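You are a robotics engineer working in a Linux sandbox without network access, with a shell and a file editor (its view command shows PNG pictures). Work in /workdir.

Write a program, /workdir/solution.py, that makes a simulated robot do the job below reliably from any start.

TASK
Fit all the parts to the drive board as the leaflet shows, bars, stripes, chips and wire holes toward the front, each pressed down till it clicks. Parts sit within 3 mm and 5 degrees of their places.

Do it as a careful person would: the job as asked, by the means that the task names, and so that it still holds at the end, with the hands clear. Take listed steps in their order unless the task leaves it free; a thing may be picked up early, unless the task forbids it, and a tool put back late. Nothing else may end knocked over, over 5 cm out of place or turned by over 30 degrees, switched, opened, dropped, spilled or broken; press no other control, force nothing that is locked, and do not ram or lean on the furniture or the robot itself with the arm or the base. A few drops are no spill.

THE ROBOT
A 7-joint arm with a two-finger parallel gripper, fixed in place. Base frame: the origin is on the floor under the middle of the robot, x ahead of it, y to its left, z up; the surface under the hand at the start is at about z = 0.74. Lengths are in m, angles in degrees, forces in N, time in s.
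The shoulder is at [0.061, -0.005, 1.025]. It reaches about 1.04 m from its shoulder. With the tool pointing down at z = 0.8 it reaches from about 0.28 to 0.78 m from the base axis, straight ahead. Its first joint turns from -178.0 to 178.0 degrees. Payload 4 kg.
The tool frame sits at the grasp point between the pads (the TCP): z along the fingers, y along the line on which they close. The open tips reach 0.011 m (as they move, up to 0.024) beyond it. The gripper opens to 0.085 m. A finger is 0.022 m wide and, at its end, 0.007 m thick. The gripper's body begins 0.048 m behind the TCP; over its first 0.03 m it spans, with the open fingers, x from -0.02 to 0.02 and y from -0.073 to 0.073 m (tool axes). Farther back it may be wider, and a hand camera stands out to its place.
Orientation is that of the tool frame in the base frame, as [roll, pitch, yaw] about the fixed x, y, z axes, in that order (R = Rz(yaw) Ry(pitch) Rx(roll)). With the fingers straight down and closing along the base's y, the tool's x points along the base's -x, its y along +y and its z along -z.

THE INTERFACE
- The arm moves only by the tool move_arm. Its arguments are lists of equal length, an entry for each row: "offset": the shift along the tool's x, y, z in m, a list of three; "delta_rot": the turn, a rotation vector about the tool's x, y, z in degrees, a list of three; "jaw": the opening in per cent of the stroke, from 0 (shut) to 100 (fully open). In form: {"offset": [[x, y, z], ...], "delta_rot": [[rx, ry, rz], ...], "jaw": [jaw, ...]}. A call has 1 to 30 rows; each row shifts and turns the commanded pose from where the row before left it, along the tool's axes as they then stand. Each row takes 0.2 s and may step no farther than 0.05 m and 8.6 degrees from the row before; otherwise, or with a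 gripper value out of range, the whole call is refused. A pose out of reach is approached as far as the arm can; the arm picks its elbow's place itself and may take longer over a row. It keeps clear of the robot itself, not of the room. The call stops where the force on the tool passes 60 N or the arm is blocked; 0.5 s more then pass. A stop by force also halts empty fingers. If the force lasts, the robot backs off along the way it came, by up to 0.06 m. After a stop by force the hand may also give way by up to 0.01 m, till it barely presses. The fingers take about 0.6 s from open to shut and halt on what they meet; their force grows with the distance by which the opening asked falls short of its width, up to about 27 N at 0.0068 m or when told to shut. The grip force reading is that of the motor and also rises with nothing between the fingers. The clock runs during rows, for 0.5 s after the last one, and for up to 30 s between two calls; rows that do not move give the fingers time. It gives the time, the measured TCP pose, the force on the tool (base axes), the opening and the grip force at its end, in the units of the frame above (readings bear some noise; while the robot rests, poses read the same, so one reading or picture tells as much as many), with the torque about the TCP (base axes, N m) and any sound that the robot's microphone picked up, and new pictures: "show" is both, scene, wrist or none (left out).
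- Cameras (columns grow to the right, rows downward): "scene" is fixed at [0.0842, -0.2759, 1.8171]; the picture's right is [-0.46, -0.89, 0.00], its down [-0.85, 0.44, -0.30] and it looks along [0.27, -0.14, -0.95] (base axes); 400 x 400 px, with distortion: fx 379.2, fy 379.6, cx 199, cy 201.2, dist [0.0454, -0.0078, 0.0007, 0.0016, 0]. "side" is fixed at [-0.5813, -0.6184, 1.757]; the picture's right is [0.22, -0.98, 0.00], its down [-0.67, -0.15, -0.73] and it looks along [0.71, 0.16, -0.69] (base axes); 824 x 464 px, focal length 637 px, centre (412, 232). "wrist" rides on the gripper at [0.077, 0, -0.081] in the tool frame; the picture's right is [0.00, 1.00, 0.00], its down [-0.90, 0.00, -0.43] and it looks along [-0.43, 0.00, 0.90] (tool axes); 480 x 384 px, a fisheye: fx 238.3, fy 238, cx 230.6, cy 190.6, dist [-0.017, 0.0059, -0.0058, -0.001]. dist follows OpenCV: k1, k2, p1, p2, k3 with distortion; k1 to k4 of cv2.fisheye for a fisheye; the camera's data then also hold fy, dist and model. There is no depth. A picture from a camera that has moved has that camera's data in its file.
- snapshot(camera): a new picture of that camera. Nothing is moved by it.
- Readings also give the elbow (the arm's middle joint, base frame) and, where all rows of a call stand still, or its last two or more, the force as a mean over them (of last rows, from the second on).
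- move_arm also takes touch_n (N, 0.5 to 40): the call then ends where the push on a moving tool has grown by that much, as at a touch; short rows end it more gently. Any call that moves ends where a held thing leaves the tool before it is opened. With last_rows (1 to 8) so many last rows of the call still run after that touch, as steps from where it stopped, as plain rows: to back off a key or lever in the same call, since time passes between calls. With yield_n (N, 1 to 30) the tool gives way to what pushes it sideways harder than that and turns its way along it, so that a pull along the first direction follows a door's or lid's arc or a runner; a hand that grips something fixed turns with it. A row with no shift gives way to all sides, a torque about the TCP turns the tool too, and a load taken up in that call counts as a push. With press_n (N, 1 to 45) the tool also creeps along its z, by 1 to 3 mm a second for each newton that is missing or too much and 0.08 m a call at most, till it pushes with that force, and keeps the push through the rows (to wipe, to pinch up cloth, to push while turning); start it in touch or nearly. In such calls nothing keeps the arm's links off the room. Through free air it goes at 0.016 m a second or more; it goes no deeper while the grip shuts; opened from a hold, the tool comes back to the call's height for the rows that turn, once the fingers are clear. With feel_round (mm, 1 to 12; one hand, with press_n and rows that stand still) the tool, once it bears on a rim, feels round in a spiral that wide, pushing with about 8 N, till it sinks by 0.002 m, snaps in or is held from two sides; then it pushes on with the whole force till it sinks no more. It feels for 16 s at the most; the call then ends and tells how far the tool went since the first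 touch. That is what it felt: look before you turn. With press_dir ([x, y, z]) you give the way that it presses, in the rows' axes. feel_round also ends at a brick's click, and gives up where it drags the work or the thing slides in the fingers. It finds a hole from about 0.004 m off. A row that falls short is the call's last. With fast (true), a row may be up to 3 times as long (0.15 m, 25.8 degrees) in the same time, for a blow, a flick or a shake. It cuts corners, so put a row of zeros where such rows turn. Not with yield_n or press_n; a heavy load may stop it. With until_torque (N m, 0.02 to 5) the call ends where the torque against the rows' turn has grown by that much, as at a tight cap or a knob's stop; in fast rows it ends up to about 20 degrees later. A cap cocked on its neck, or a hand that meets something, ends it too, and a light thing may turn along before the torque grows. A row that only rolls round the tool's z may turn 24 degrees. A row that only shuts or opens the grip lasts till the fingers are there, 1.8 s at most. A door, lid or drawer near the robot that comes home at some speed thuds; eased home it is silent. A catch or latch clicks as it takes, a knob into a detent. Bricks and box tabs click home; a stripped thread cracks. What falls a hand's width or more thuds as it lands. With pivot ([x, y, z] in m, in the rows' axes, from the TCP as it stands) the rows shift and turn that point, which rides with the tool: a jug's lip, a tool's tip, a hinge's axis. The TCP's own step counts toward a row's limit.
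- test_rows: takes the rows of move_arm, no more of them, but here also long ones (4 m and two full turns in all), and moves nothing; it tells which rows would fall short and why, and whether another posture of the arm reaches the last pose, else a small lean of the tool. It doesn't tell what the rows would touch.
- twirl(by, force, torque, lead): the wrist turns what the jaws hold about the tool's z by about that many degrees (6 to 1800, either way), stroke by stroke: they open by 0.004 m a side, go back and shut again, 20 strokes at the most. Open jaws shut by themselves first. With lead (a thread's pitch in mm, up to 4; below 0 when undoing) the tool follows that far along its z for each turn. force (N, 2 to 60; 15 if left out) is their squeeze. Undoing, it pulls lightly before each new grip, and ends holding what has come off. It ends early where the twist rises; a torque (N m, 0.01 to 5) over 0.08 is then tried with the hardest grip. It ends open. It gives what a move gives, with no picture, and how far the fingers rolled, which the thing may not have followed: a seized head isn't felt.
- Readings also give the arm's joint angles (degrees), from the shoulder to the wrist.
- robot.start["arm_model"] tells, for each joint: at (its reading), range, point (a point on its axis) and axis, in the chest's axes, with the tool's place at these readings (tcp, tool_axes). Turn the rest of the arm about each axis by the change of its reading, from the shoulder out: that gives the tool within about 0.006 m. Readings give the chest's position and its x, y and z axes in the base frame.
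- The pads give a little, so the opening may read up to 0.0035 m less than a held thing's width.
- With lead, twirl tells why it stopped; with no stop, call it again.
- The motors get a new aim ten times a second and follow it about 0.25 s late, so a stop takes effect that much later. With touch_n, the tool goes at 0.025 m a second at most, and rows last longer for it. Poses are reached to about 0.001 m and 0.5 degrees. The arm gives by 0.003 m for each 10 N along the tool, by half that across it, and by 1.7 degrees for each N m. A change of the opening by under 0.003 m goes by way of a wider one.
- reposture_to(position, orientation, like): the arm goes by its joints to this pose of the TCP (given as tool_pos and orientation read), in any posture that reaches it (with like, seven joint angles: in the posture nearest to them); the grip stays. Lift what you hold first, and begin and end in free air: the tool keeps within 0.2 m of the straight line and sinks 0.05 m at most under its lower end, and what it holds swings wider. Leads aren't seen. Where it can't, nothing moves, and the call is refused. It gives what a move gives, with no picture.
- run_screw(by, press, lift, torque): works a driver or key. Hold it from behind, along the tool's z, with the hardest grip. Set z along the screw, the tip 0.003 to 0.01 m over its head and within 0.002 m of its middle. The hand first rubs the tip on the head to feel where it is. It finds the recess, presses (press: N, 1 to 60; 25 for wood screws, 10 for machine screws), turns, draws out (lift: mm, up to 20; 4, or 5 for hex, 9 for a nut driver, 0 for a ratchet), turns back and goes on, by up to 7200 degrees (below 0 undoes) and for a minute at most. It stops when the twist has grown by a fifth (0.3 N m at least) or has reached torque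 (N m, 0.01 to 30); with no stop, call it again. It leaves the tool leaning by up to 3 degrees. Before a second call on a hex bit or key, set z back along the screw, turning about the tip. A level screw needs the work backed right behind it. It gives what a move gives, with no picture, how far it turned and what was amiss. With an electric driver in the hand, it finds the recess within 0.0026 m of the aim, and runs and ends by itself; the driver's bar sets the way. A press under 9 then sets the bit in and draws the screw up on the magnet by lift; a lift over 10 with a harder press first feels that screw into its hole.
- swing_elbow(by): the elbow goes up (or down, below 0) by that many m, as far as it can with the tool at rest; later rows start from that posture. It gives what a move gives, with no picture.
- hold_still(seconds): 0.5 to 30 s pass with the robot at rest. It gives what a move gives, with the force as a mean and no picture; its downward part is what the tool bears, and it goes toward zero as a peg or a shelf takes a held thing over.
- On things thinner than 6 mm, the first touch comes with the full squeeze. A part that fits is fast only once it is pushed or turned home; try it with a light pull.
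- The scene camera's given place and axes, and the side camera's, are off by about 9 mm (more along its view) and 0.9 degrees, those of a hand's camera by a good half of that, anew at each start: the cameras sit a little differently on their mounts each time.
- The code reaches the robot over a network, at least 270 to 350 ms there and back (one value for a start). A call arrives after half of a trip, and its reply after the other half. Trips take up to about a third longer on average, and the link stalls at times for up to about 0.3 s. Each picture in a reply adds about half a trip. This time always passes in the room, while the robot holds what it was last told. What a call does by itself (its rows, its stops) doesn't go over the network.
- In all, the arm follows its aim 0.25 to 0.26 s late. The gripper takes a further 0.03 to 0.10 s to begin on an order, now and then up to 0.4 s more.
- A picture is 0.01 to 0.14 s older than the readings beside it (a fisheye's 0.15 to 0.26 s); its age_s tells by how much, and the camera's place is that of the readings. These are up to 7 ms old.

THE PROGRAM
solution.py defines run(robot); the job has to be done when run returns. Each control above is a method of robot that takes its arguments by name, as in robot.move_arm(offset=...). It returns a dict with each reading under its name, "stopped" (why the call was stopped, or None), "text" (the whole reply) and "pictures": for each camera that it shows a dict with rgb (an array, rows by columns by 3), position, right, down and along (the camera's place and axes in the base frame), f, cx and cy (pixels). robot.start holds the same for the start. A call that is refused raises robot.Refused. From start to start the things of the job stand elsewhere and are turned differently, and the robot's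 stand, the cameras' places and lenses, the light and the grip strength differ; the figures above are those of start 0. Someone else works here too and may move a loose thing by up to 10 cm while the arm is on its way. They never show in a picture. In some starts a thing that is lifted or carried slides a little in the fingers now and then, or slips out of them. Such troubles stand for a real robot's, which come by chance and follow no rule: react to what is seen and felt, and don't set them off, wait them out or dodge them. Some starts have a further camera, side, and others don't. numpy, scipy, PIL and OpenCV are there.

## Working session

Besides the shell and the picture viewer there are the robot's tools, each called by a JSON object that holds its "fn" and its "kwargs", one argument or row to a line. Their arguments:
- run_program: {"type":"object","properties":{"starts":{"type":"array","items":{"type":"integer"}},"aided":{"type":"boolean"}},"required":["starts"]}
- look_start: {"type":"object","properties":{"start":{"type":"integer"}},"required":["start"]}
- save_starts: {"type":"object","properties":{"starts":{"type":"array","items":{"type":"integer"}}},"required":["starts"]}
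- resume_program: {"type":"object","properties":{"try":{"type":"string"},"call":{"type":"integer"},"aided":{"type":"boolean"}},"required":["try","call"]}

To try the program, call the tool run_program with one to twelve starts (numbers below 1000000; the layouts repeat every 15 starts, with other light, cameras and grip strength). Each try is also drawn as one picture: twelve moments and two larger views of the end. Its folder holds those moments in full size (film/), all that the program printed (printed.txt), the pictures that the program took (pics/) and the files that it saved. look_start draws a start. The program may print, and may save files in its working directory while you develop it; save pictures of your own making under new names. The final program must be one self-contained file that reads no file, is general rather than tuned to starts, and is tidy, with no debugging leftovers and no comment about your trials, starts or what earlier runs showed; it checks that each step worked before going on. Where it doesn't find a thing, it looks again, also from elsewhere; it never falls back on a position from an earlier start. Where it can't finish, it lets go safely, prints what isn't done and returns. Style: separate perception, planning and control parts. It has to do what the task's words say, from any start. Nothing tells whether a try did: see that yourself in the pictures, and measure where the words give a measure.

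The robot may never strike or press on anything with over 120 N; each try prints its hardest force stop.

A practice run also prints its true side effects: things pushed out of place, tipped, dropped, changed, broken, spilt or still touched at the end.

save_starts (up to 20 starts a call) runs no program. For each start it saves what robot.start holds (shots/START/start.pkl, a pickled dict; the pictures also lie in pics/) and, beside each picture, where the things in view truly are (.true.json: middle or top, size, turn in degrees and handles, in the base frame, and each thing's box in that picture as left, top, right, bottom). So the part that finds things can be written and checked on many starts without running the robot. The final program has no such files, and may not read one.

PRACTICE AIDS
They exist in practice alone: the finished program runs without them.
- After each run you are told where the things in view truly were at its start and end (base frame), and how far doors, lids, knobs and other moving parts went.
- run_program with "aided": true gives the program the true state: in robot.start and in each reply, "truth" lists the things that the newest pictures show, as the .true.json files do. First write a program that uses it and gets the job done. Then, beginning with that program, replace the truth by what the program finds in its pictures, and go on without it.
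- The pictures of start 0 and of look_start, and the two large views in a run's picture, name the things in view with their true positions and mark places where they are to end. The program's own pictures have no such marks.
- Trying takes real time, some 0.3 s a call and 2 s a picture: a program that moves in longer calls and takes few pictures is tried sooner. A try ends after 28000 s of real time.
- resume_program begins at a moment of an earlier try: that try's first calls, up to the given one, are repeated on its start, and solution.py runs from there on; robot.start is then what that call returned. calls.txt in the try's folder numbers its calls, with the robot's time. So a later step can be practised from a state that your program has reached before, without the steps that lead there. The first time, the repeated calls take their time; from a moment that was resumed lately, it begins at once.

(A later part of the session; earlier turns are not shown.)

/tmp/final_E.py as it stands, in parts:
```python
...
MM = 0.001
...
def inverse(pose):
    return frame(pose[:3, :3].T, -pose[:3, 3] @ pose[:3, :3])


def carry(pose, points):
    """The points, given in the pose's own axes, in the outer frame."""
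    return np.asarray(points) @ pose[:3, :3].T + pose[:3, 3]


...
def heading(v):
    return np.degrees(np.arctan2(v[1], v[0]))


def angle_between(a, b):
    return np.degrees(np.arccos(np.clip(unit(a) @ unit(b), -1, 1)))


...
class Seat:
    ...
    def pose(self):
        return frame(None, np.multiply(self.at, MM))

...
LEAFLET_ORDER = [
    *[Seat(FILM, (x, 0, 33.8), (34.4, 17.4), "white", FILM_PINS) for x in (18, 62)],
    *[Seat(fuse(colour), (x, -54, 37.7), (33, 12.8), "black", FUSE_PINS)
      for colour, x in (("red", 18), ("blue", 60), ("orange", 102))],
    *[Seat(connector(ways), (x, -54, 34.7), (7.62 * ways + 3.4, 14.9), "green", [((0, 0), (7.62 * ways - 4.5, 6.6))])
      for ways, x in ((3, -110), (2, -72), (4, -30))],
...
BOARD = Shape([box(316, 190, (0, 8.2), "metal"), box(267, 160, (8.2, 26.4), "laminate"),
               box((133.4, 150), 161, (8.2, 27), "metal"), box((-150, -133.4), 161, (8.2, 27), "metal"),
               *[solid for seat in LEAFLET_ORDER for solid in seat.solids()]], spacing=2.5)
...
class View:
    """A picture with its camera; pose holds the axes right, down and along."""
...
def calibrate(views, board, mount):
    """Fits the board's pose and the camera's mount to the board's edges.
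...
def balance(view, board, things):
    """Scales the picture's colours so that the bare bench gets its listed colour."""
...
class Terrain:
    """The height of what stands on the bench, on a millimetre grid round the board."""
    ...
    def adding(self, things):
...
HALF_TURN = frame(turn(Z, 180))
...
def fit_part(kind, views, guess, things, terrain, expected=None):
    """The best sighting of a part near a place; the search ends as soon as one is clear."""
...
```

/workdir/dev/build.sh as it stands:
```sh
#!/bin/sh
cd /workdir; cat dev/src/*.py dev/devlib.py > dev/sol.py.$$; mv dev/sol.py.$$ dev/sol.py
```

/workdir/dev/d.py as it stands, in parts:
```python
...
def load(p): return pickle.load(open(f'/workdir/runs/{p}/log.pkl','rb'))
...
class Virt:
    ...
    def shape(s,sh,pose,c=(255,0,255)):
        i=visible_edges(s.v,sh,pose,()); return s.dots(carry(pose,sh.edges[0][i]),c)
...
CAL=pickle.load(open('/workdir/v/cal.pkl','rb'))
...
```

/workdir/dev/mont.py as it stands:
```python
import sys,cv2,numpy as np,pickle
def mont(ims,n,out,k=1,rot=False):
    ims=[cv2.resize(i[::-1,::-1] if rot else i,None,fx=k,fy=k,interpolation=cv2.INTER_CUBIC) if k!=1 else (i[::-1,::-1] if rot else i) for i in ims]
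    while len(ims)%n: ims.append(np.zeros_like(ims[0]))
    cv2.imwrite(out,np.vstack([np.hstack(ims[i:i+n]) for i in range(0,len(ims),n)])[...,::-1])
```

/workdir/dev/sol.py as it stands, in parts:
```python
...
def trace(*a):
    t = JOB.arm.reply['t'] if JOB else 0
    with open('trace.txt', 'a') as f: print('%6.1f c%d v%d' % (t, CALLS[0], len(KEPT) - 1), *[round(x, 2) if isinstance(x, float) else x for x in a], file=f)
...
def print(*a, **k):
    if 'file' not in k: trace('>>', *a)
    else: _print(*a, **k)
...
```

View /workdir/v/c4_1015.png

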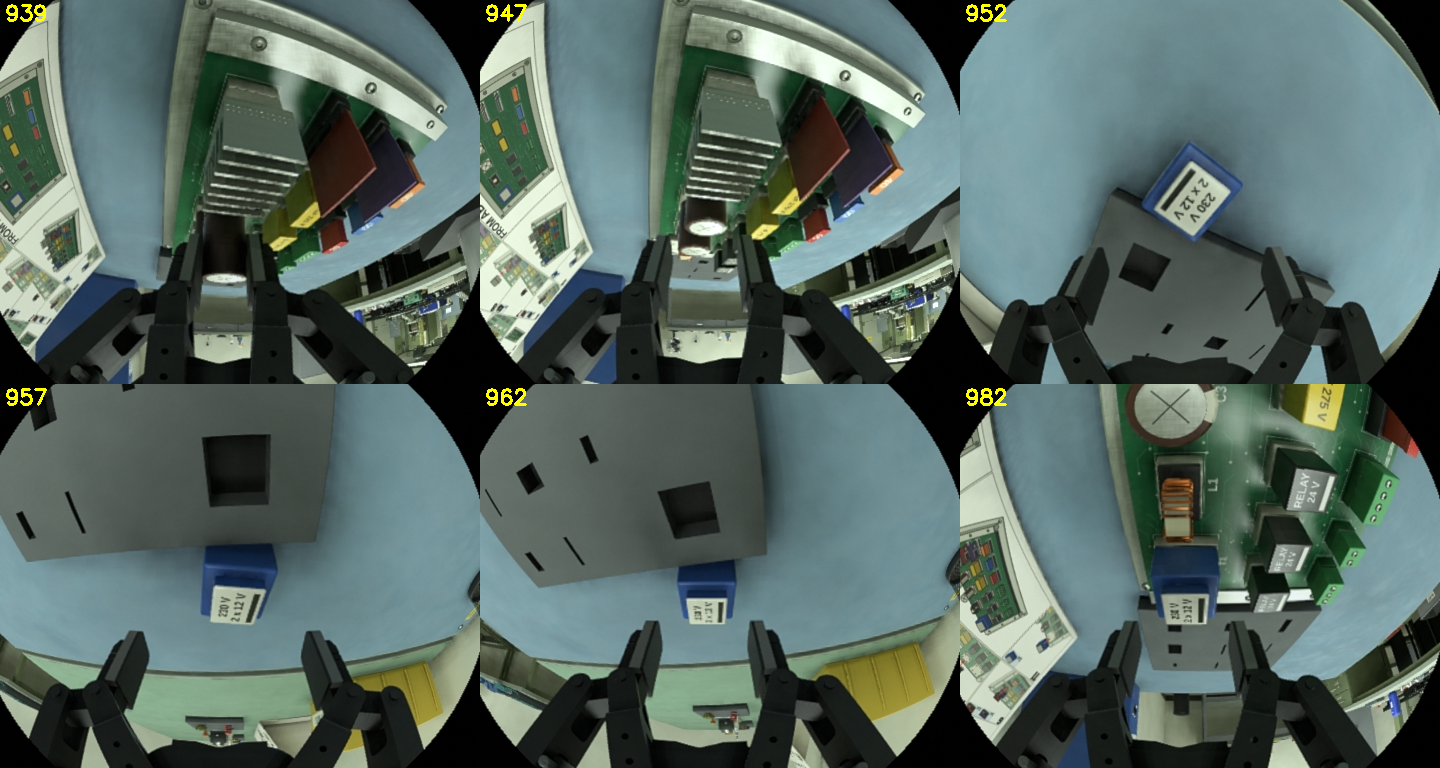

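View /workdir/v/c4_1017.png

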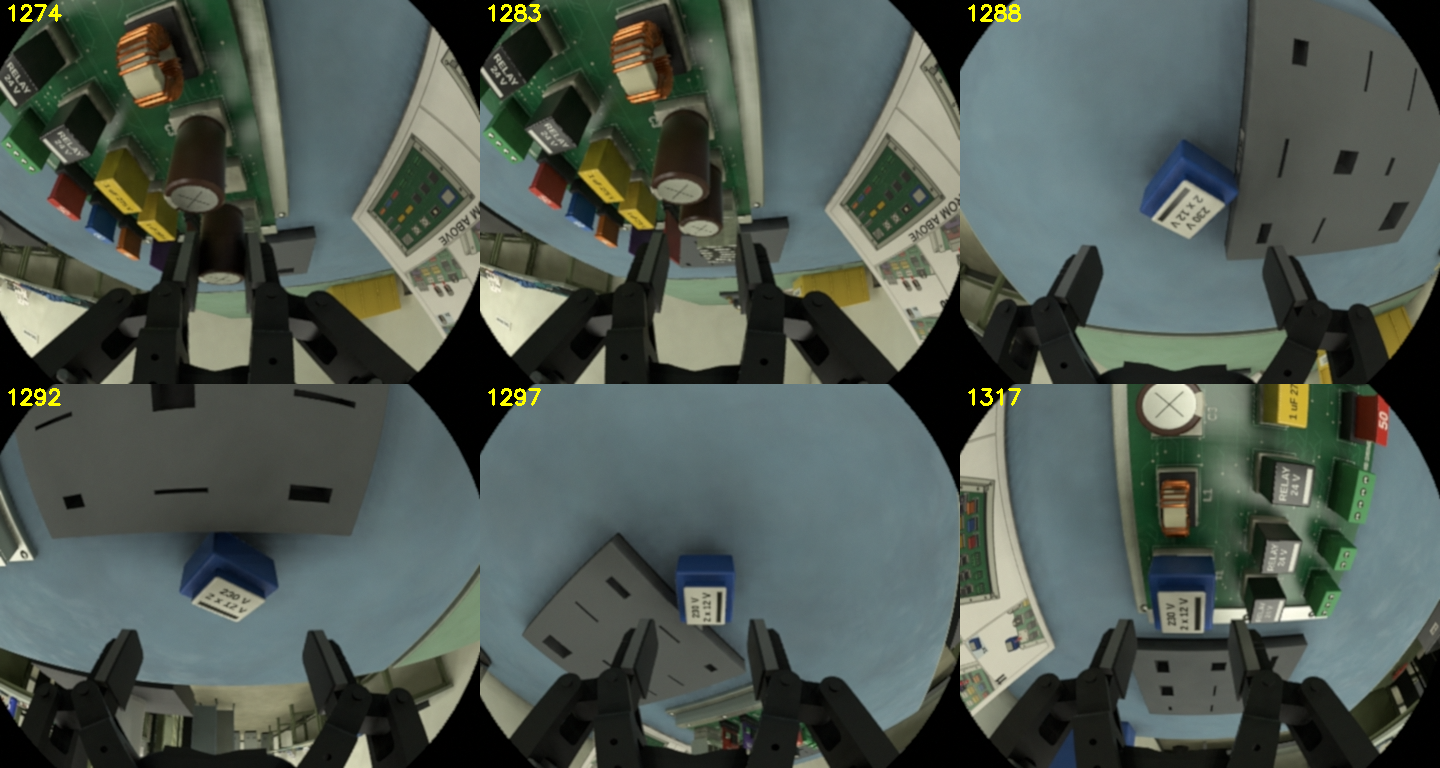

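```bash
cd /workdir; ls runs/031_start1015/film runs/031_start1017/film; tail -5 runs/031_start1015/calls.txt; tail -5 runs/031_start1017/calls.txt; python3 -c "
import cv2,glob
for f in sorted(glob.glob('/workdir/runs/031_start1015/film/*'))[-3:]+['/workdir/runs/031_start1015/film.png']: print(f,cv2.imread(f).shape if f.endswith('png') or f.endswith('jpg') else '')
"; grep -n "^class \|^def \|^    def " solution.py | sed -n 1,260p
```

```text
runs/031_start1015/film:
00_0s.png
01_56s.png
02_89s.png
03_183s.png
04_289s.png
05_401s.png
06_618s.png
07_812s.png
08_1001s.png
09_1234s.png
10_1447s.png
11_1741s.png

runs/031_start1017/film:
00_0s.png
01_47s.png
02_134s.png
03_219s.png
04_338s.png
05_520s.png
06_788s.png
07_971s.png
08_1197s.png
09_1474s.png
10_1913s.png
11_2317s.png
918 1734.8 s move_arm
919 1735.9 s move_arm
920 1736.6 s test_rows
921 1739.7 s move_arm
922 1740.7 s move_arm
1246 2311.0 s move_arm
1247 2312.0 s move_arm
1248 2312.6 s test_rows
1249 2315.4 s move_arm
1250 2316.4 s move_arm
/workdir/runs/031_start1015/film/09_1234s.png (400, 640, 3)
/workdir/runs/031_start1015/film/10_1447s.png (400, 640, 3)
/workdir/runs/031_start1015/film/11_1741s.png (400, 640, 3)
/workdir/runs/031_start1015/film.png (1000, 1280, 3)
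31:def unit(v):
36:def turn(axis, degrees):
40:def turns(axis, degrees):
47:def rotvec(matrix):
51:def frame(rotation=None, origin=(0, 0, 0)):
59:def inverse(pose):
63:def carry(pose, points):
68:def shifted(pose, by):
72:def nudged(pose, twist, about):
78:def between(start, end, share):
83:def apart(a, b):
88:def heading(v):
92:def angle_between(a, b):
96:def aligning(a, b):
102:def sphere_points(count):
109:class Solid:
116:    def __init__(self, outline, low, high, material, axis=2, smooth=False, mark=None):
136:    def depth_inside(self, points):
139:    def entry(self, origins, directions, shrink=0.0):
149:def cast(solids, origin, directions):
162:def span(size):
166:def box(x, y, z, material, at=(0, 0), mark=None):
172:def rod(radius, along, material, at=(0, 0), axis=2, sides=24, mark=None):
178:class Shape:
181:    def __init__(self, solids, spacing=1.5):
196:    def blocks(self, points, toward, shrink=0.1 * MM, length=np.inf):
209:    def edges(self):
232:    def surface(self, spacing):
248:def face_points(corners, spacing):
277:def on_top(x, y, level, material, at=(0, 0)):
281:def on_front(x, level, z, material, at=0):
286:class Kind:
303:    def __post_init__(self):
310:    def lies_flat(self, up):
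314:    def twins(self, pose):
323:    def rests(self):
346:def pins(layout, length=7):
350:def fuse(colour):
354:def connector(ways):
361:def card(colour, material):
367:def round_capacitor():
376:def heat_sink():
402:class Seat:
411:    def pose(self):
414:    def solids(self):
465:def finger_reach(opening):
470:def link(start, end, thickness, width):
479:def hand_shape(opening):
504:class View:
507:    def __init__(self, picture, tool=None, opening=None):
520:    def eye(self):
524:    def hand(self):
527:    def project(self, points):
545:    def rays(self, pixels):
551:    def contains(self, pixels, margin=2):
558:    def shows(self, points, others=()):
568:    def sample(self, pixels, image=None, interpolation=cv2.INTER_CUBIC):
576:class EdgeMatches:
584:    def rows(self, about):
588:    def weights(self, scale, offset=None):
594:def facing_edges(shape, eye):
605:def visible_edges(view, shape, pose, others):
611:def match_edges(view, shape, pose, reach, others=()):
648:def solve_edges(blocks, stiffness, pull, reach):
660:def edge_share(matches):
666:def fit_edges(views, shape, pose, spread, reaches, others=(), axes=np.eye(3)):
686:def plane_grid(half_x, half_y, cell, level=0.0):
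693:def board_pattern(cell):
704:def match_board(view, middle, half, yaws, cell=3 * MM):
719:def locate_board(view, middle, half):
725:def spot_board(pictures):
731:def match_sockets(view, board, reach, cell=0.8 * MM):
752:def match_board_edges(view, board, reach):
756:def calibrate(views, board, mount):
785:def board_as_seen(view, board, things):
790:def levelled(pose):
831:def tone(rgb):
837:def tone_bin(rgb):
842:def paint_density(colour, shade, glare, mirror, tolerance, count=40000):
861:def densities():
874:def first_hits(eye, rays, things):
889:def balance(view, board, things):
909:def material_map(views, board, material, level):
921:def match_rectangle(image, size, allowed, yaws):
936:def locate_trays(views, board):
948:def locate_tall_things(views, board):
966:class Terrain:
971:    def __init__(self, board, heights=None):
975:    def adding(self, things):
992:    def at_least(self, height):
995:    def widened(self, margin):
1002:    def clearance(self, points, margin=0):
1008:    def lowest(self, poses, points, margin):
1029:def ripple(rgb, pixel):
1040:def evidence(rgb, expected, materials, pixel):
1058:class Patch:
1061:    def __init__(self, view, centre, half, things, materials):
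1079:    def covered(self, shape, pose):
1088:def surface_samples(shape, spacing):
1098:def colour_scores(shape, patches, rotations, middles, spacing):
1120:def distinct(rotations, scores, count, angle):
1130:def climb(score, rotations, middles, shifts, radius, children=12):
1146:def trial_rotations():
1153:def ground_misfit(shape, terrain, rotations, middles):
1167:def pose_scores(shape, patches, terrain, fineness, rotations, middles):
1173:def likeliest(shape, score, rotations, middles):
1180:def search_pose(kind, patches, terrain, guess):
1197:def search_round(kind, patches, terrain, pose):
1206:def best_views(views, point, things, count):
1218:def mark_evidence(shape, pose, views, things):
1235:class Sighting:
1246:    def credible(self):
1250:    def recognised(self):
1255:    def clear(self):
1259:    def certain(self):
1264:    def telling_side(self):
1268:    def holds(self, point):
1274:    def middle(self):
1278:def judge(kind, pose, views, patches, things, terrain):
1291:def can_roll(kind, pose):
1295:def settled(kind, pose, terrain):
1305:def refine(kind, pose, flat, views, patches, things, terrain):
1318:def best_of(kind, poses, *context):
1320:    def refined(poses):
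1337:def fit_part(kind, views, guess, things, terrain, expected=None):
1353:def agreement(kind, pose, view, things):
1360:def track(part, views, things, terrain):
1365:    def fitted(chosen):
1379:def locate_held(view, part, expected, things):
1390:    def fitted(shift, angle):
1408:def colour_spots(views, things, terrain, materials):
1440:def find_parts(kinds, views, things, terrain):
1465:class Scene:
1475:    def __post_init__(self):
1481:    def furniture(self):
1484:    def parts(self, without=()):
1488:    def things(self, without=()):
1491:    def terrain(self, without=()):
1494:    def empty_seats(self):
1497:    def loose_of(self, kind):
1500:    def unseen(self):
1507:    def avoid(self, point):
1512:    def map_furniture(self, views):
1530:def pointing_down(camera_heading, pitch=0.0):
1535:class Kinematics:
1541:    def __init__(self, start):
1548:    def chain(self, joints):
1558:    def postures(self, poses):
1584:    def strains(self, poses):
1587:    def posture(self, pose, near):
1593:    def twisted(joints):
1597:    def twist(self, start, end):
1602:    def arc(self, start, end, twist, inward=0.0):
1618:    def aloft(self, pose):
1625:    def turning_poses(self, goal, start):
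1644:def hand_points(opening):
1653:def contact(points, areas, pads):
1666:def skin(shape):
1671:class Grasps:
1680:    def __init__(self, kind, directions, rough=False):
1688:    def along(self, axes):
1717:    def by_edges(self, up):
1732:def firm_grasps(kind):
1739:def rough_grasps(part):
1746:def fingers_fit(terrain, tools, width, gap, margin):
1755:def room_costs(terrain, tools, width):
1770:def grasp_costs(grasps, pose, terrain, kinematics):
1787:class Transfer:
1800:    def slotted(self):
1805:def cheaper(first, second):
1809:def seat_poses(scene, seat):
1814:def seat_error(scene, seat, pose):
1820:def stands_in(scene, seat, pose):
1826:def seat_covered(terrain, seat):
1832:def pressing_pose(scene, kinematics, top):
1839:def upright_grasp(part, kinematics):
1849:def squeezed(grip, grasp):
1855:def rocking_steps(terrain, tool, width):
1861:def rocked(tool, width, angle):
1867:def free_spot(scene, terrain, kinematics):
1877:def perches(part, scene, terrain, kinematics, turned_over):
1896:def tray_slots(kind, scene, terrain):
1905:class Planner:
1908:    def __init__(self, scene, kinematics, part, seat, failed=()):
1919:    def table(self, grasps, poses):
1923:    def cheapest(self, grasps, goals, costs, gaps, final):
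1932:    def direct(self):
1935:    def by_perch(self):
1945:    def by_pinch(self):
1951:    def aside(self):
1958:    def best(self):
1968:def obstacle(scene, kinematics, part, seat):
1981:def way_down(scene, kinematics, part, grip, width, use_slots):
2000:def raised(path, terrain, points):
2008:def routes(kinematics, start, joints, goal, terrain, points):
2010:    def effort(path):
2019:def steep_viewpoints(kinematics, camera, point, side):
2026:def viewpoints(kinematics, camera, point, distance, things, terrain, tool, earlier, side):
2053:class Arm:
2059:    def __init__(self, robot):
2067:    def note(self, reply):
2081:    def settle(self, aim, trust=1.0):
2086:    def near(self, pose):
2090:    def rows(self, path, step, swing=8.0):
2103:    def send(self, offsets, rotations, **options):
2113:    def rest(self, rows, **options):
2118:    def move(self, *path, step=0.04, **options):
2137:    def steer(self, goal, step, **options):
2141:    def shift(self, by, step, **options):
2144:    def press(self, newtons, **options):
2149:    def press_till_click(self, newtons):
2159:    def relax(self):
2168:    def raise_elbow(self):
2171:    def can_follow(self, path):
2179:    def set_jaw(self, opening):
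2183:    def swing(self, pose, like):
2194:    def pictures(self, cameras):
2199:    def look(self):
2217:class Setback(Exception):
2221:class DeadEnd(Exception):
2226:class Load:
2233:class Job:
2234:    def __init__(self, robot):
2243:    def skyline(self):
2248:    def follow(self, goal, onward=None, jaw=None):
2270:    def rise(self):
2282:    def unwind(self, goal):
2293:    def travel(self, goal, onward=None, jaw=None):
2302:    def check_load(self):
2309:    def look(self):
2315:    def look_at(self, point, distance, earlier=(), part=None, side=(0, 0, 0)):
2325:    def sweep(self, distance, places):
2330:    def measure_board(self):
2348:    def find_board(self):
2362:    def survey(self):
2370:    def update_parts(self, views):
2383:    def look_round(self, point):
2390:    def search(self, part):
2396:    def candidates(self, kind):
2405:    def refit(self, part, views):
2417:    def inspect(self, part):
2428:    def reach_for(self, transfer, views):
2457:    def grip(self, transfer, views):
2470:    def lift(self):
2481:    def work_loose(self, part):
2500:    def pick(self, transfer, views):
2507:    def withdraw(self):
2510:    def look_at_load(self):
2521:    def release(self, gap):
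2529:    def let_go(self, gap):
2533:    def feel_for_slot(self, slot):
2552:    def put_down(self, transfer):
2573:    def put_aside(self, use_slots=True):
2582:    def line_up(self, transfer, seat, twist):
2613:    def turn_back(self, seat):
2620:    def insert(self, transfer, seat):
2646:    def press_home(self, seat):
2660:    def confirm(self, part, seat):
2678:    def heed_pops(self):
2690:    def planner(self, part, seat):
```

View /workdir/runs/031_start1017/film.png

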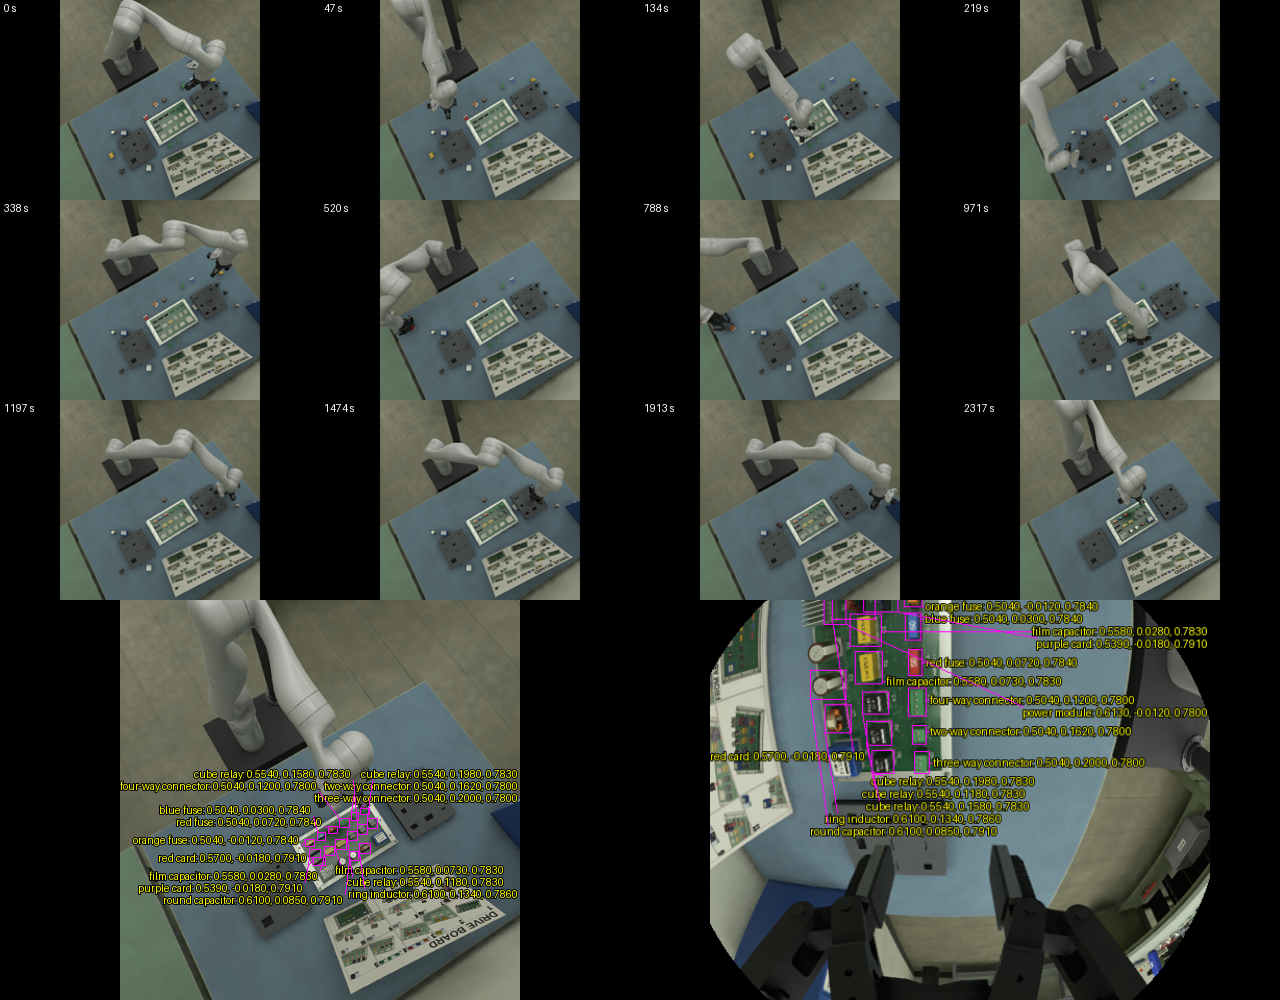

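```bash
cd /workdir; python3 -c "
import cv2,numpy as np
o=[]
for s in (1015,1017):
    im=cv2.imread(f'runs/031_start{s}/film.png')[600:800,780:960]
    o.append(cv2.resize(im,None,fx=4,fy=4,interpolation=cv2.INTER_CUBIC))
cv2.imwrite('v/c4_end.png',np.hstack(o))
"; sed -n 2233,2365p solution.py; sed -n 2655,2800p solution.py
```

```text
class Job:
    def __init__(self, robot):
        self.robot, self.arm = robot, Arm(robot)
        self.kinematics = self.arm.kinematics
        self.camera = inverse(self.arm.pose) @ View(robot.start["pictures"]["wrist"]).given
        self.mount, self.gain = np.eye(4), np.ones(3)
        self.scene, self.load, self.failed_grasps = None, None, []

    # Moving and looking

    def skyline(self):
        """The terrain that the hand has to pass over; a part that is still missing may stand anywhere."""
        missing = len(self.scene.unseen()) > bool(self.load)
        return self.scene.terrain().at_least(TALLEST * missing)

    def follow(self, goal, onward=None, jaw=None):
        """Goes to the goal over everything known, and sets the jaw while high above it.

        False if the arm's posture lets it not get there, or not onward.
        """
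        arm = self.arm
        openings = [arm.opening] if jaw is None else np.linspace(arm.opening, jaw, 3)
        points = np.vstack([each for opening in openings for each in hand_points(round(opening, 3))])
        if self.load:
            points = np.vstack([points, carry(self.load.grip, self.load.part.kind.shape.corners)])
        for path in routes(self.kinematics, arm.aim, arm.joints, goal, self.skyline(), points):
            if arm.can_follow(path + [goal if onward is None else onward]):
                arrived = arm.move(*path[:-1])
                if arrived and jaw not in (None, arm.jaw):
                    arm.set_jaw(jaw)
                arrived = arrived and arm.move(goal, step=0.02)
                self.check_load()
                if arm.stopped:
                    raise Setback(f"the arm was stopped on its way ({arm.stopped})")
                return arrived
        return False

    def rise(self):
        """Brings the hand high over the bench, by whichever way the joints allow."""
        arm = self.arm
        if self.follow(self.kinematics.aloft(arm.aim)):
            return
        for by in (0.1 * Z, -0.05 * arm.aim[:3, 2], (self.kinematics.aloft(arm.aim) - arm.aim)[:3, 3], 0.1 * Z):
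            if arm.pose[2, 3] < BENCH + 0.2:
                arm.shift(by, 0.02, touch_n=6)
        self.check_load()
        if arm.pose[2, 3] < BENCH + 0.15:
            raise Setback("the arm can't rise")

    def unwind(self, goal):
        """Brings the arm, high over the bench, into the best posture for the goal."""
        kinematics, arm = self.kinematics, self.arm
        self.rise()
        best = kinematics.posture(goal, arm.joints)
        for pose in kinematics.turning_poses(goal, arm.aim):
            swung = arm.swing(pose, kinematics.posture(pose, best))
            self.check_load()
            if swung:
                break

    def travel(self, goal, onward=None, jaw=None):
        arm = self.arm
        if abs(arm.joints[2]) > 65:
            arm.raise_elbow()
        if (self.kinematics.twisted(arm.joints) and not self.load) or not self.follow(goal, onward, jaw):
            self.unwind(goal)
            if not self.follow(goal, onward, jaw):
                raise Setback("the arm finds no way to its goal")

    def check_load(self):
        if self.load and self.arm.opening < THINNEST:
            load, self.load = self.load, None
            load.part.pose = self.arm.pose @ load.grip
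            self.search(load.part)
            raise Setback(f"the {load.part.kind.name} slipped out of the fingers")

    def look(self):
        view = self.arm.look()
        view.pose, view.gain = view.given @ self.mount, self.gain
        balance(view, self.scene.board, self.scene.things())
        return view

    def look_at(self, point, distance, earlier=(), part=None, side=(0, 0, 0)):
        """A list with a picture of a point from a new side, which is empty if the camera can't get there."""
        things = self.scene.things(without=[part])
        for pose in viewpoints(self.kinematics, self.camera, point, distance, things, self.skyline(),
                               self.arm.aim, earlier, side)[:3]:
            with contextlib.suppress(Setback):
                self.travel(pose, jaw=STROKE)
                return [self.look()]
        return []

    def sweep(self, distance, places):
        return [view for x, y in places for view in self.look_at(carry(self.scene.board, (x, y, 0.02)), distance)]

    # Finding things

    def measure_board(self):
        """Measures the board and the hand camera's mount from near by; returns the views if that has worked."""
        views = self.look_at(self.scene.board[:3, 3] + 0.03 * Z, 0.3)
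        if not views:
            return []
        self.scene = Scene(locate_board(views[0], self.scene.board[:3, 3], 0.08)[0])
        for side, x in ((135, 0.07), (45, -0.07), (-45, 0.07), (-135, -0.07)):
            point = carry(self.scene.board, (x, 0, 0.03))
            for pose in steep_viewpoints(self.kinematics, self.camera, point, side)[:1]:
                with contextlib.suppress(Setback):
                    self.travel(pose)
                    views.append(self.look())
        board, mount, share = calibrate(views, self.scene.board, np.eye(4))
        if share < 0.6:
            return []
        self.scene, self.mount, self.camera = Scene(board), mount, self.camera @ mount
        return views

    def find_board(self):
        """Finds and measures the board; while no picture shows it well, the arm swings aside for new ones."""
        pictures = self.robot.start["pictures"]
        for bearing in (-70, 35, -80, 50, -20):
            board, likeness = spot_board(pictures)
            self.scene = Scene(board)
            views = self.measure_board() if likeness > 0.62 else []
            if views:
                return views
            with contextlib.suppress(Setback):
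                self.travel(frame(pointing_down(bearing), turn(Z, bearing) @ (0.45, 0, BENCH + 0.33)))
            pictures = self.arm.pictures("both")
        raise DeadEnd("the board is not to be found")

    def survey(self):
        views = self.find_board() + self.sweep(*SURVEYS[0])
        self.scene.map_furniture(views)
        self.gain = np.median([view.gain for view in views], 0)
        arm.press_till_click(22)
        arm.relax()
        arm.shift(0.025 * Z, 0.006)
        return arm.clicked

    def confirm(self, part, seat):
        """Counts a part that has clicked as fitted, unless pictures show beyond doubt that it sits wrongly."""
        scene = self.scene
        part.pose = min(seat_poses(scene, seat), key=lambda pose: apart(pose, part.pose)[1])
        views = [self.look()]
        for looks_left in (3, 2, 1, 0):
            things, terrain = scene.things(without=[part]), scene.terrain(without=[part])
            seen = fit_part(part.kind, views, part.middle, things, terrain, part.pose)
            wrong = seen.certain and not stands_in(scene, seat, seen.pose)
            if not looks_left or not (wrong or (part.kind.reversible and not seen.certain)):
                break
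            views += self.look_at(part.middle, CLOSE, views, part, seen.telling_side)
        if wrong:
            part.pose = seen.pose
            raise Setback(f"the {part.kind.name} sits wrongly")
        scene.loose.remove(part)
        scene.fitted.append(seat)

    def heed_pops(self):
        """Takes the fitted part that was nearest to each pop for a loose one again."""
        scene = self.scene
        while self.arm.pops:
            place = carry(inverse(scene.board), self.arm.pops.pop())
            if scene.fitted:
                seat = min(scene.fitted, key=lambda each: np.linalg.norm(each.pose[:3, 3] - place))
                scene.fitted.remove(seat)
                scene.loose.append(Sighting(seat.kind, scene.board @ seat.pose, 0, 0, 0))

    # The job as a whole

    def planner(self, part, seat):
        return Planner(self.scene, self.kinematics, part, seat, self.failed_grasps)

    def choose(self, seat):
        """The loose part that stands in the seat's socket, or else the easiest one to bring there."""
        parts = self.candidates(seat.kind)
        parts = [part for part in parts if seat_error(self.scene, seat, part.pose)[0] < 0.01] or parts
        return parts[0] if len(parts) == 1 else min(parts, key=lambda part: self.planner(part, seat).best().cost)

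    def advance(self, seat):
        """One step toward filling a seat: a press on a part that stands in it, or a move of one part."""
        self.put_aside()
        part = self.choose(seat)
        views = self.inspect(part)
        if stands_in(self.scene, seat, part.pose):
            if self.press_home(seat):
                return self.confirm(part, seat)
            views = self.inspect(part)
        transfer = self.planner(part, seat).best()
        if np.isinf(transfer.cost):
            other = obstacle(self.scene, self.kinematics, part, seat)
            if other is None:
                self.search(part)
                raise Setback(f"there is no way to take the {part.kind.name}")
            views = self.inspect(other)
            transfer = self.planner(other, seat).aside()
            if np.isinf(transfer.cost):
                raise Setback(f"the {other.kind.name} can't be moved out of the way")
        self.pick(transfer, views)
        if transfer.final:
            self.insert(transfer, seat)
            self.confirm(part, seat)
        else:
            self.put_down(transfer)

    def fit(self, seat):
        """Brings a part into its seat, with as many moves and new tries as that takes, up to a limit."""
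        self.failed_grasps.clear()
        for _ in range(TRIES_PER_PART):
            try:
                self.advance(seat)
            except (Setback, self.robot.Refused) as setback:
                print(f"Setback: {setback}.")
            if seat in self.scene.fitted:
                return
        raise DeadEnd(f"the {seat.kind.name} could not be fitted")

    def assemble(self):
        """Fills the seats in the leaflet's order, and again those whose part has come out."""
        for _ in range(2 * len(LEAFLET_ORDER)):
            for seat in self.scene.empty_seats()[:1]:
                self.fit(seat)
                self.heed_pops()

    def finish(self):
        """Empties the hand and takes it clear; a part that can't be put aside is lowered where it is."""
        for tries_left in (3, 2, 1, 0):
            with contextlib.suppress(Setback):
                if self.load and not tries_left:
                    self.arm.shift((BENCH - self.arm.pose[2, 3]) * Z, 0.004, touch_n=2)
                    self.let_go(ROOM[0][0])
                self.put_aside()
                self.rise()
                return


def run(robot):
    job = Job(robot)
    try:
        job.survey()
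        job.assemble()
    except (DeadEnd, Setback, robot.Refused) as reason:
        print(f"Stopped: {reason}.")
    finally:
        job.finish()
    missing = [seat.kind.name for seat in job.scene.empty_seats()]
    print(f"Not fitted: {', '.join(missing)}." if missing else "All parts are fitted.")
```

View /workdir/v/c4_end.png

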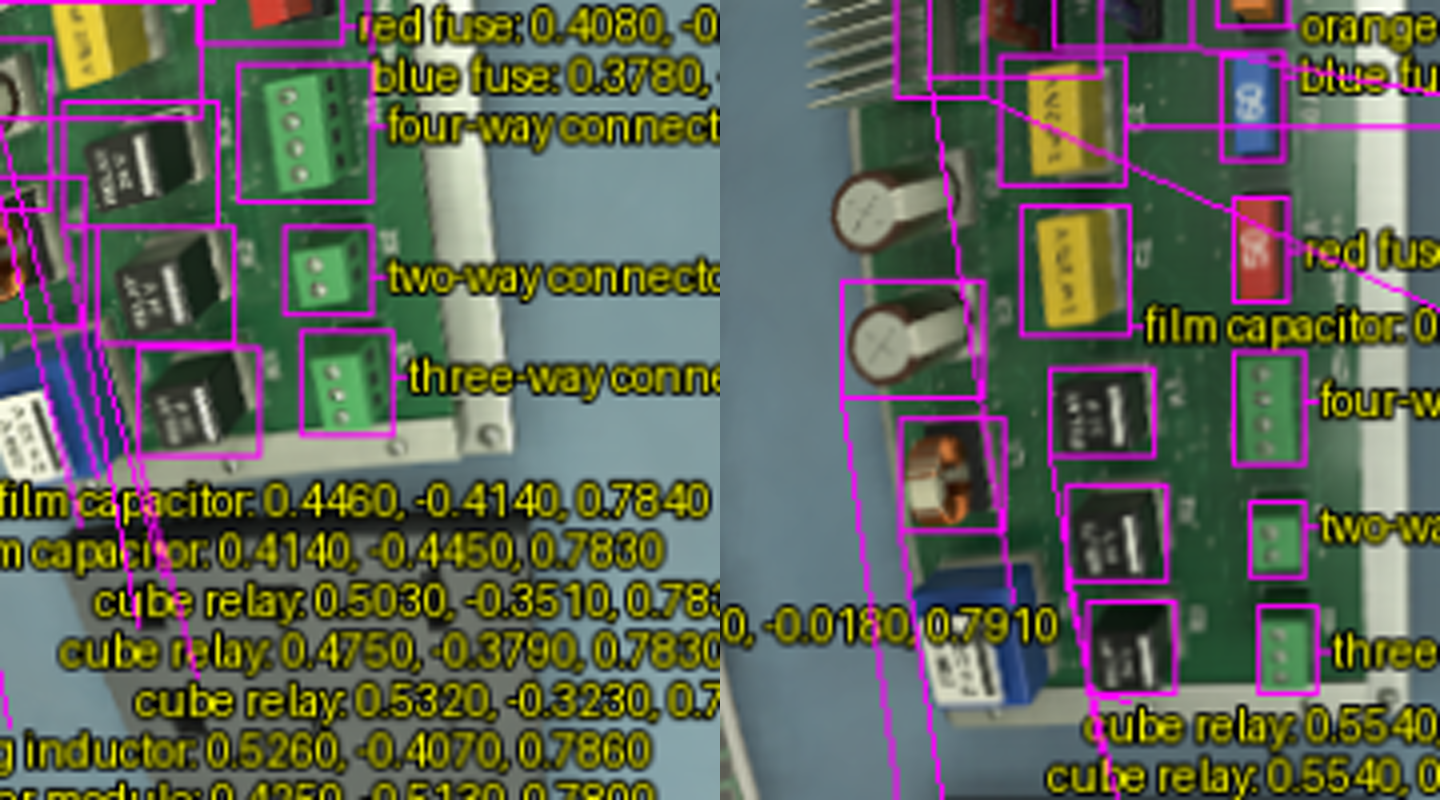

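```bash
cd /workdir; python3 -c "
import cv2,numpy as np
im=cv2.imread('runs/031_start1015/film.png')
a=cv2.resize(im[600:800,700:900],None,fx=4,fy=4,interpolation=cv2.INTER_CUBIC)
b=cv2.imread('runs/031_start1015/pics/947_wrist.png')[160:280,170:290]
b=cv2.resize(np.clip(b*1.6,0,255).astype(np.uint8),(800,800),interpolation=cv2.INTER_CUBIC)
cv2.imwrite('v/c4_end.png',np.hstack([a,b]))
"
```

```text
(no output)
```

View /workdir/v/c4_end.png

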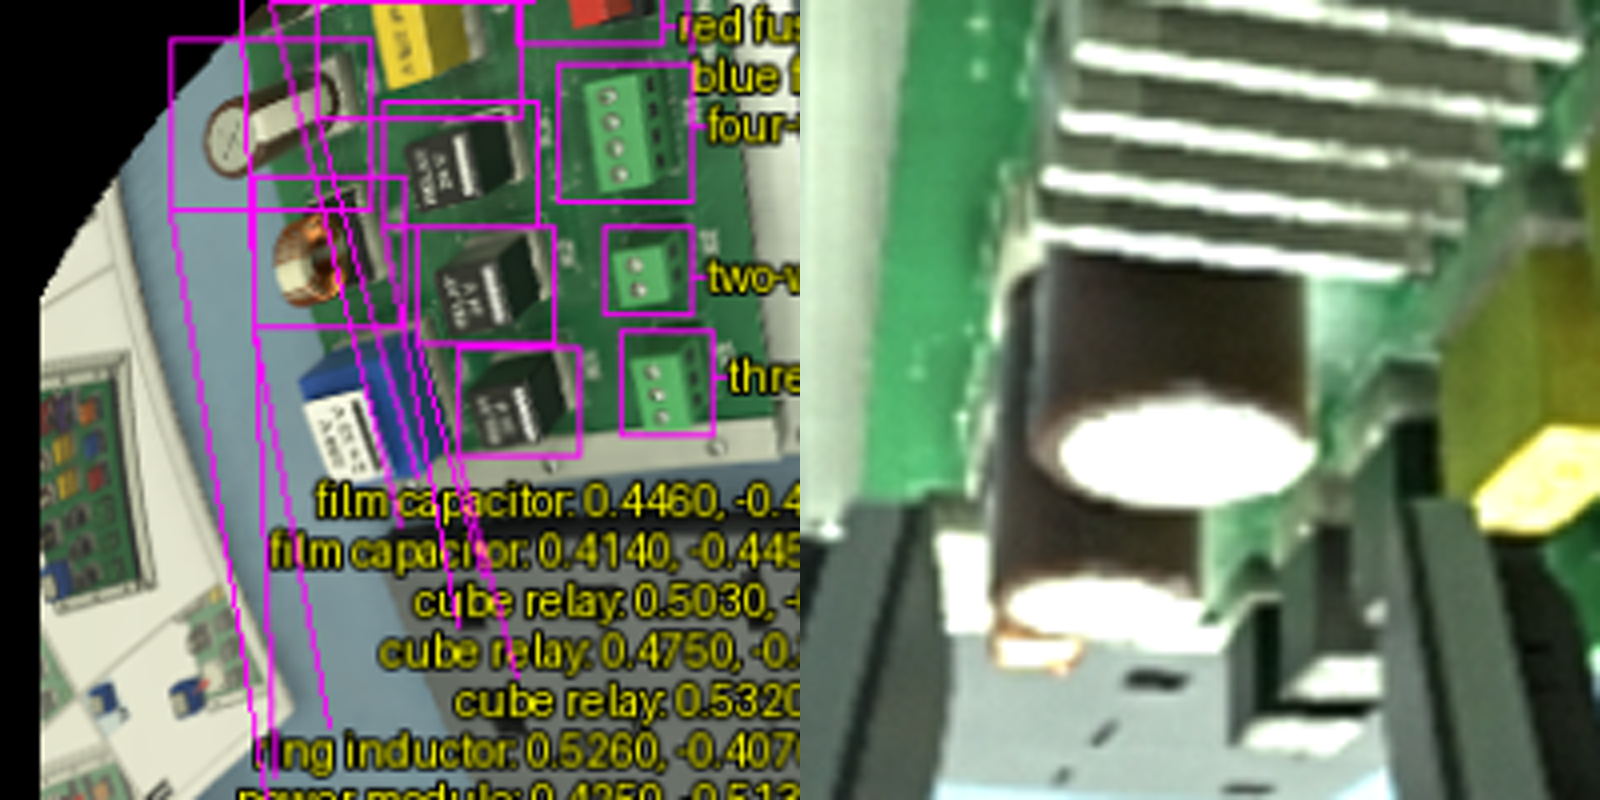

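```bash
cd /workdir/dev; OMP_NUM_THREADS=1 python3 - <<'E'
from d import *
T={}
for s in (1015,1017):
    B=CAL[s%15][0]
    for n in (15,16,17,18):
        seat=LEAFLET_ORDER[n]; P=B@seat.pose; print(s,n,seat.kind.name,carry(P,seat.kind.shape.middle),carry(P,seat.kind.shape.corners)[:,2].max())
    seat=LEAFLET_ORDER[17]; T[s]=carry(B@seat.pose,seat.kind.shape.middle).round(4).tolist()
src='''import numpy as np
from scipy.spatial.transform import Rotation
TARGETS = %r


def run(robot):
    r = robot.hold_still(seconds=0.5)
    R = Rotation.from_euler("xyz", r["orientation"], degrees=True).as_matrix()
    p = np.array(r["tool_pos"])
    target = np.array(min(TARGETS, key=lambda t: np.linalg.norm(np.array(t)[:2] - p[:2])))
    print("at", p, r["orientation"], "target", target)
    along, right = R @ [-0.43, 0, 0.9], R @ [0, 1, 0]
    flat = along * [1, 1, 0] / np.linalg.norm(along[:2])
    for back, side in ((0.03, 0.0), (0.03, 0.09), (0.0, 0.06), (0.0, -0.06), (0.03, -0.09)):
        eye = target + [0, 0, 0.19] - back * flat + side * right
        goal = eye - R @ [0.077, 0, -0.081]
        goal[2] = max(goal[2], 0.89)
        n = int(np.ceil(np.linalg.norm(goal - p) / 0.02))
        rows = [(R.T @ (goal - p) / n).tolist()] * n + [[0, 0, 0]] * 3
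        r = robot.move_arm(offset=rows, delta_rot=[[0, 0, 0]] * len(rows), jaw=[100] * len(rows), show="wrist")
        p = goal
        print(r["tool_pos"], r["stopped"])
''' % (list(T.values()),)
open('/tmp/inspect_only.py','w').write(src)
E
cd /workdir; cmp solution.py /tmp/final_E.py && cp /tmp/final_E.py dev/final_E_backup.py && cp /tmp/inspect_only.py solution.py; cat solution.py | head -5; head -3 runs/030_start1008/calls.txt
```

```text
1015 15 heat sink [ 0.426 -0.513  0.801] 0.8148
1015 16 round capacitor [ 0.492 -0.442  0.79 ] 0.8140000000000001
1015 17 round capacitor [ 0.462 -0.472  0.79 ] 0.8140000000000001
1015 18 transformer [ 0.566 -0.365  0.786] 0.805
1017 15 heat sink [ 0.612 -0.012  0.801] 0.8148
1017 16 round capacitor [0.609 0.085 0.79 ] 0.8140000000000001
1017 17 round capacitor [0.609 0.042 0.79 ] 0.8140000000000001
1017 18 transformer [0.607 0.192 0.786] 0.805
import numpy as np
from scipy.spatial.transform import Rotation
TARGETS = [[0.4619, -0.4724, 0.7904], [0.609, 0.0417, 0.7904]]


1 2.7 s test_rows
2 9.5 s move_arm
3 14.4 s move_arm
```

{"fn": "resume_program", "kwargs": {
  "try": "031_start1015",
  "call": 922
}}

```text
start 1015: the program ran to its end; ended at 1756 s after 6 calls; force stops 0; side effects: none; picture: runs/032_start1015/film.png
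truly, at the start (base frame, m): film capacitor middle [0.284, -0.423, 0.75], turned 45.0 degrees; film capacitor middle [0.652, -0.047, 0.747], turned 142.0 degrees; red fuse middle [0.371, -0.569, 0.744], turned 154.0 degrees; blue fuse middle [0.681, 0.025, 0.744], turned -35.0 degrees; orange fuse middle [0.26, -0.319, 0.744], turned 99.0 degrees; three-way connector middle [0.436, -0.61, 0.752], turned -106.0 degrees; two-way connector middle [0.205, -0.472, 0.752], turned 51.0 degrees; four-way connector middle [0.575, -0.099, 0.752], turned -99.0 degrees; cube relay middle [0.58, -0.439, 0.756], turned -157.0 degrees; cube relay middle [0.18, -0.691, 0.756], turned 120.0 degrees; cube relay middle [0.48, -0.158, 0.756], turned -32.0 degrees; red card middle [0.319, -0.588, 0.774], turned -135.0 degrees; purple card middle [0.653, -0.216, 0.774], turned -138.0 degrees; ring inductor middle [0.527, -0.236, 0.768], turned -129.0 degrees; power module middle [0.422, -0.251, 0.753], turned 45.0 degrees; round capacitor middle [0.809, -0.18, 0.764], turned -34.0 degrees
truly, at the end (base frame, m): film capacitor middle [0.446, -0.414, 0.784], turned 45.0 degrees; film capacitor middle [0.414, -0.445, 0.783], turned 45.0 degrees; red fuse middle [0.408, -0.376, 0.784], turned -135.0 degrees; blue fuse middle [0.378, -0.406, 0.784], turned -135.0 degrees; orange fuse middle [0.348, -0.435, 0.784], turned 45.0 degrees; three-way connector middle [0.498, -0.286, 0.78], turned -135.0 degrees; two-way connector middle [0.471, -0.312, 0.78], turned -135.0 degrees; four-way connector middle [0.441, -0.342, 0.78], turned -135.0 degrees; cube relay middle [0.503, -0.351, 0.783], turned -135.0 degrees; cube relay middle [0.475, -0.379, 0.783], turned -135.0 degrees; cube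 relay middle [0.532, -0.323, 0.783], turned -135.0 degrees; red card middle [0.39, -0.487, 0.791], turned -135.0 degrees; purple card middle [0.368, -0.465, 0.791], turned -135.0 degrees; ring inductor middle [0.526, -0.407, 0.786], turned 45.0 degrees; power module middle [0.425, -0.513, 0.78], turned -135.0 degrees; round capacitor middle [0.491, -0.442, 0.791], turned -136.0 degrees
at [ 0.4288 -0.2233  1.0084] [179.7, 22.7, -135.1] target [ 0.4619 -0.4724  0.7904]
[0.5128, -0.4198, 0.9375] None
[0.4495, -0.3574, 0.9374] None
[0.4915, -0.3574, 0.9364] None
[0.5768, -0.4424, 0.9351] None
[0.5753, -0.4771, 0.9352] None
```

{"fn": "resume_program", "kwargs": {
  "try": "031_start1017",
  "call": 1250
}}

```text
start 1017: the program ran to its end; ended at 2331 s after 6 calls; force stops 0; side effects: none; picture: runs/033_start1017/film.png
truly, at the start (base frame, m): film capacitor middle [0.54, -0.359, 0.747], turned -3.0 degrees; film capacitor middle [0.454, 0.498, 0.747], turned 72.0 degrees; red fuse middle [0.443, -0.051, 0.744], turned 90.0 degrees; blue fuse middle [0.379, 0.376, 0.744], turned 82.0 degrees; orange fuse middle [0.397, 0.055, 0.744], turned -63.0 degrees; three-way connector middle [0.683, -0.005, 0.747], turned -82.0 degrees; two-way connector middle [0.689, 0.054, 0.752], turned -131.0 degrees; four-way connector middle [0.385, 0.289, 0.752], turned 143.0 degrees; cube relay middle [0.505, 0.499, 0.756], turned 95.0 degrees; cube relay middle [0.657, -0.348, 0.751], turned 125.0 degrees; cube relay middle [0.582, 0.512, 0.756], turned -116.0 degrees; red card middle [0.605, -0.144, 0.774], turned -90.0 degrees; purple card middle [0.573, 0.38, 0.774], turned -90.0 degrees; ring inductor middle [0.406, 0.121, 0.759], turned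 125.0 degrees; power module middle [0.558, 0.273, 0.753], turned 180.0 degrees; round capacitor middle [0.694, 0.516, 0.764], turned -22.0 degrees
truly, at the end (base frame, m): film capacitor middle [0.558, 0.073, 0.783], turned -90.0 degrees; film capacitor middle [0.558, 0.028, 0.783], turned -90.0 degrees; red fuse middle [0.504, 0.072, 0.784], turned -90.0 degrees; blue fuse middle [0.504, 0.03, 0.784], turned -90.0 degrees; orange fuse middle [0.504, -0.012, 0.784], turned -90.0 degrees; three-way connector middle [0.504, 0.2, 0.78], turned -91.0 degrees; two-way connector middle [0.504, 0.162, 0.78], turned -90.0 degrees; four-way connector middle [0.504, 0.12, 0.78], turned -90.0 degrees; cube relay middle [0.554, 0.198, 0.783], turned -90.0 degrees; cube relay middle [0.554, 0.118, 0.783], turned -90.0 degrees; cube relay middle [0.554, 0.158, 0.783], turned -90.0 degrees; red card middle [0.57, -0.018, 0.791], turned -90.0 degrees; purple card middle [0.539, -0.018, 0.791], turned -90.0 degrees; ring inductor middle [0.61, 0.134, 0.786], turned 90.0 degrees; power module middle [0.613, -0.012, 0.78], turned -90.0 degrees; round capacitor middle [0.61, 0.085, 0.791], turned -90.0 degrees
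at [0.4699 0.1521 1.01  ] [-180.0, 9.1, -90.0] target [0.609  0.0417 0.7904]
[0.6078, 0.1011, 0.9129] None
[0.5176, 0.1019, 0.9117] None
[0.5463, 0.1319, 0.91] None
[0.666, 0.1315, 0.9108] None
[0.6963, 0.1005, 0.9105] None
```

```bash
cd /workdir; cp /tmp/final_E.py solution.py; cmp solution.py runs/031_start1015/solution.py && echo "restored, identical to run 031"; ls runs/032_start1015/pics runs/033_start1017/pics | tail -30
cd dev; cat > r10.py <<'E'
from d import *
def pic(f):
    d=json.load(open(f)); d['rgb']=cv2.imread(f[:-4]+'png')[...,::-1].copy(); return View(d)
def files(r): return sorted(glob.glob('/workdir/runs/%s/pics/*_wrist.json'%r),key=lambda f:int(os.path.basename(f).split('_')[0]))
rows=[]
for s,r in ((1015,'032'),(1017,'033')):
    B,M,share=calibrate([pic(f) for f in files('031_start%d'%s)[:5]],CAL[s%15][0],np.eye(4))
    V=[pic(f) for f in files('%s_start%d'%(r,s))[-5:]]
    allp=[(BOARD,B)]+[(x.kind.shape,B@x.pose) for x in LEAFLET_ORDER]
    for v in V: v.pose=v.given@M; balance(v,B,allp)
    for n in (15,16,17):
        seat=LEAFLET_ORDER[n]; K=seat.kind; P=B@seat.pose; mid=carry(P,K.shape.middle)
        others=[t for i,t in enumerate(allp) if i!=n+1]
        f=sol.fit_part(K,V,mid,others,Terrain(B).adding(others),P)
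        e=min((inverse(P)@f.pose@t for t in ([np.eye(4),HALF_TURN] if K.symmetric else [np.eye(4)])),key=lambda e:-np.trace(e))
        print('%d seat %d %-15s off %s mm yaw %5.1f tilt %4.1f col %.2f edge %.2f front %.0f'%(s,n,K.name,((carry(e,K.shape.middle)-K.shape.middle)/MM).round(1),heading(e[:3,0]),angle_between(e[:3,2],Z),f.colour,f.edges,f.sure_of_front))
    rows.append(np.hstack([cv2.imread(f[:-4]+'png') for f in files('%s_start%d'%(r,s))[-5:-2]]))
cv2.imwrite('/workdir/v/a.png',np.vstack(rows))
E
OMP_NUM_THREADS=1 python3 r10.py; cd ..; cmp solution.py runs/031_start1015/solution.py && echo "still identical"
```

```text
restored, identical to run 031
runs/032_start1015/pics:
988_wrist.json
988_wrist.png
989_wrist.json
989_wrist.png
990_wrist.json
990_wrist.png
991_wrist.json
991_wrist.png
992_wrist.json
992_wrist.png

runs/033_start1017/pics:
1323_wrist.json
1323_wrist.png
1324_wrist.json
1324_wrist.png
1325_wrist.json
1325_wrist.png
1326_wrist.json
1326_wrist.png
1327_wrist.json
1327_wrist.png
1015 seat 15 heat sink       off [0.4 0.2 0.7] mm yaw  -0.2 tilt  1.1 col 0.65 edge 0.74 front inf
1015 seat 16 round capacitor off [0.7 0.8 1.4] mm yaw  -1.1 tilt  0.6 col 0.33 edge 0.75 front 1901
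1015 seat 17 round capacitor off [0.7 0.7 1.6] mm yaw  -1.1 tilt  0.6 col 0.27 edge 0.80 front 2276
1017 seat 15 heat sink       off [ 0.  -0.2  1.1] mm yaw  -0.0 tilt  0.8 col 0.47 edge 0.64 front inf
1017 seat 16 round capacitor off [ 0.4 -0.1  1.7] mm yaw  -1.0 tilt  0.2 col 0.34 edge 0.68 front 2147
1017 seat 17 round capacitor off [-1.1 -0.1  2.5] mm yaw   0.6 tilt  4.4 col 0.27 edge 0.73 front 2528
still identical
```

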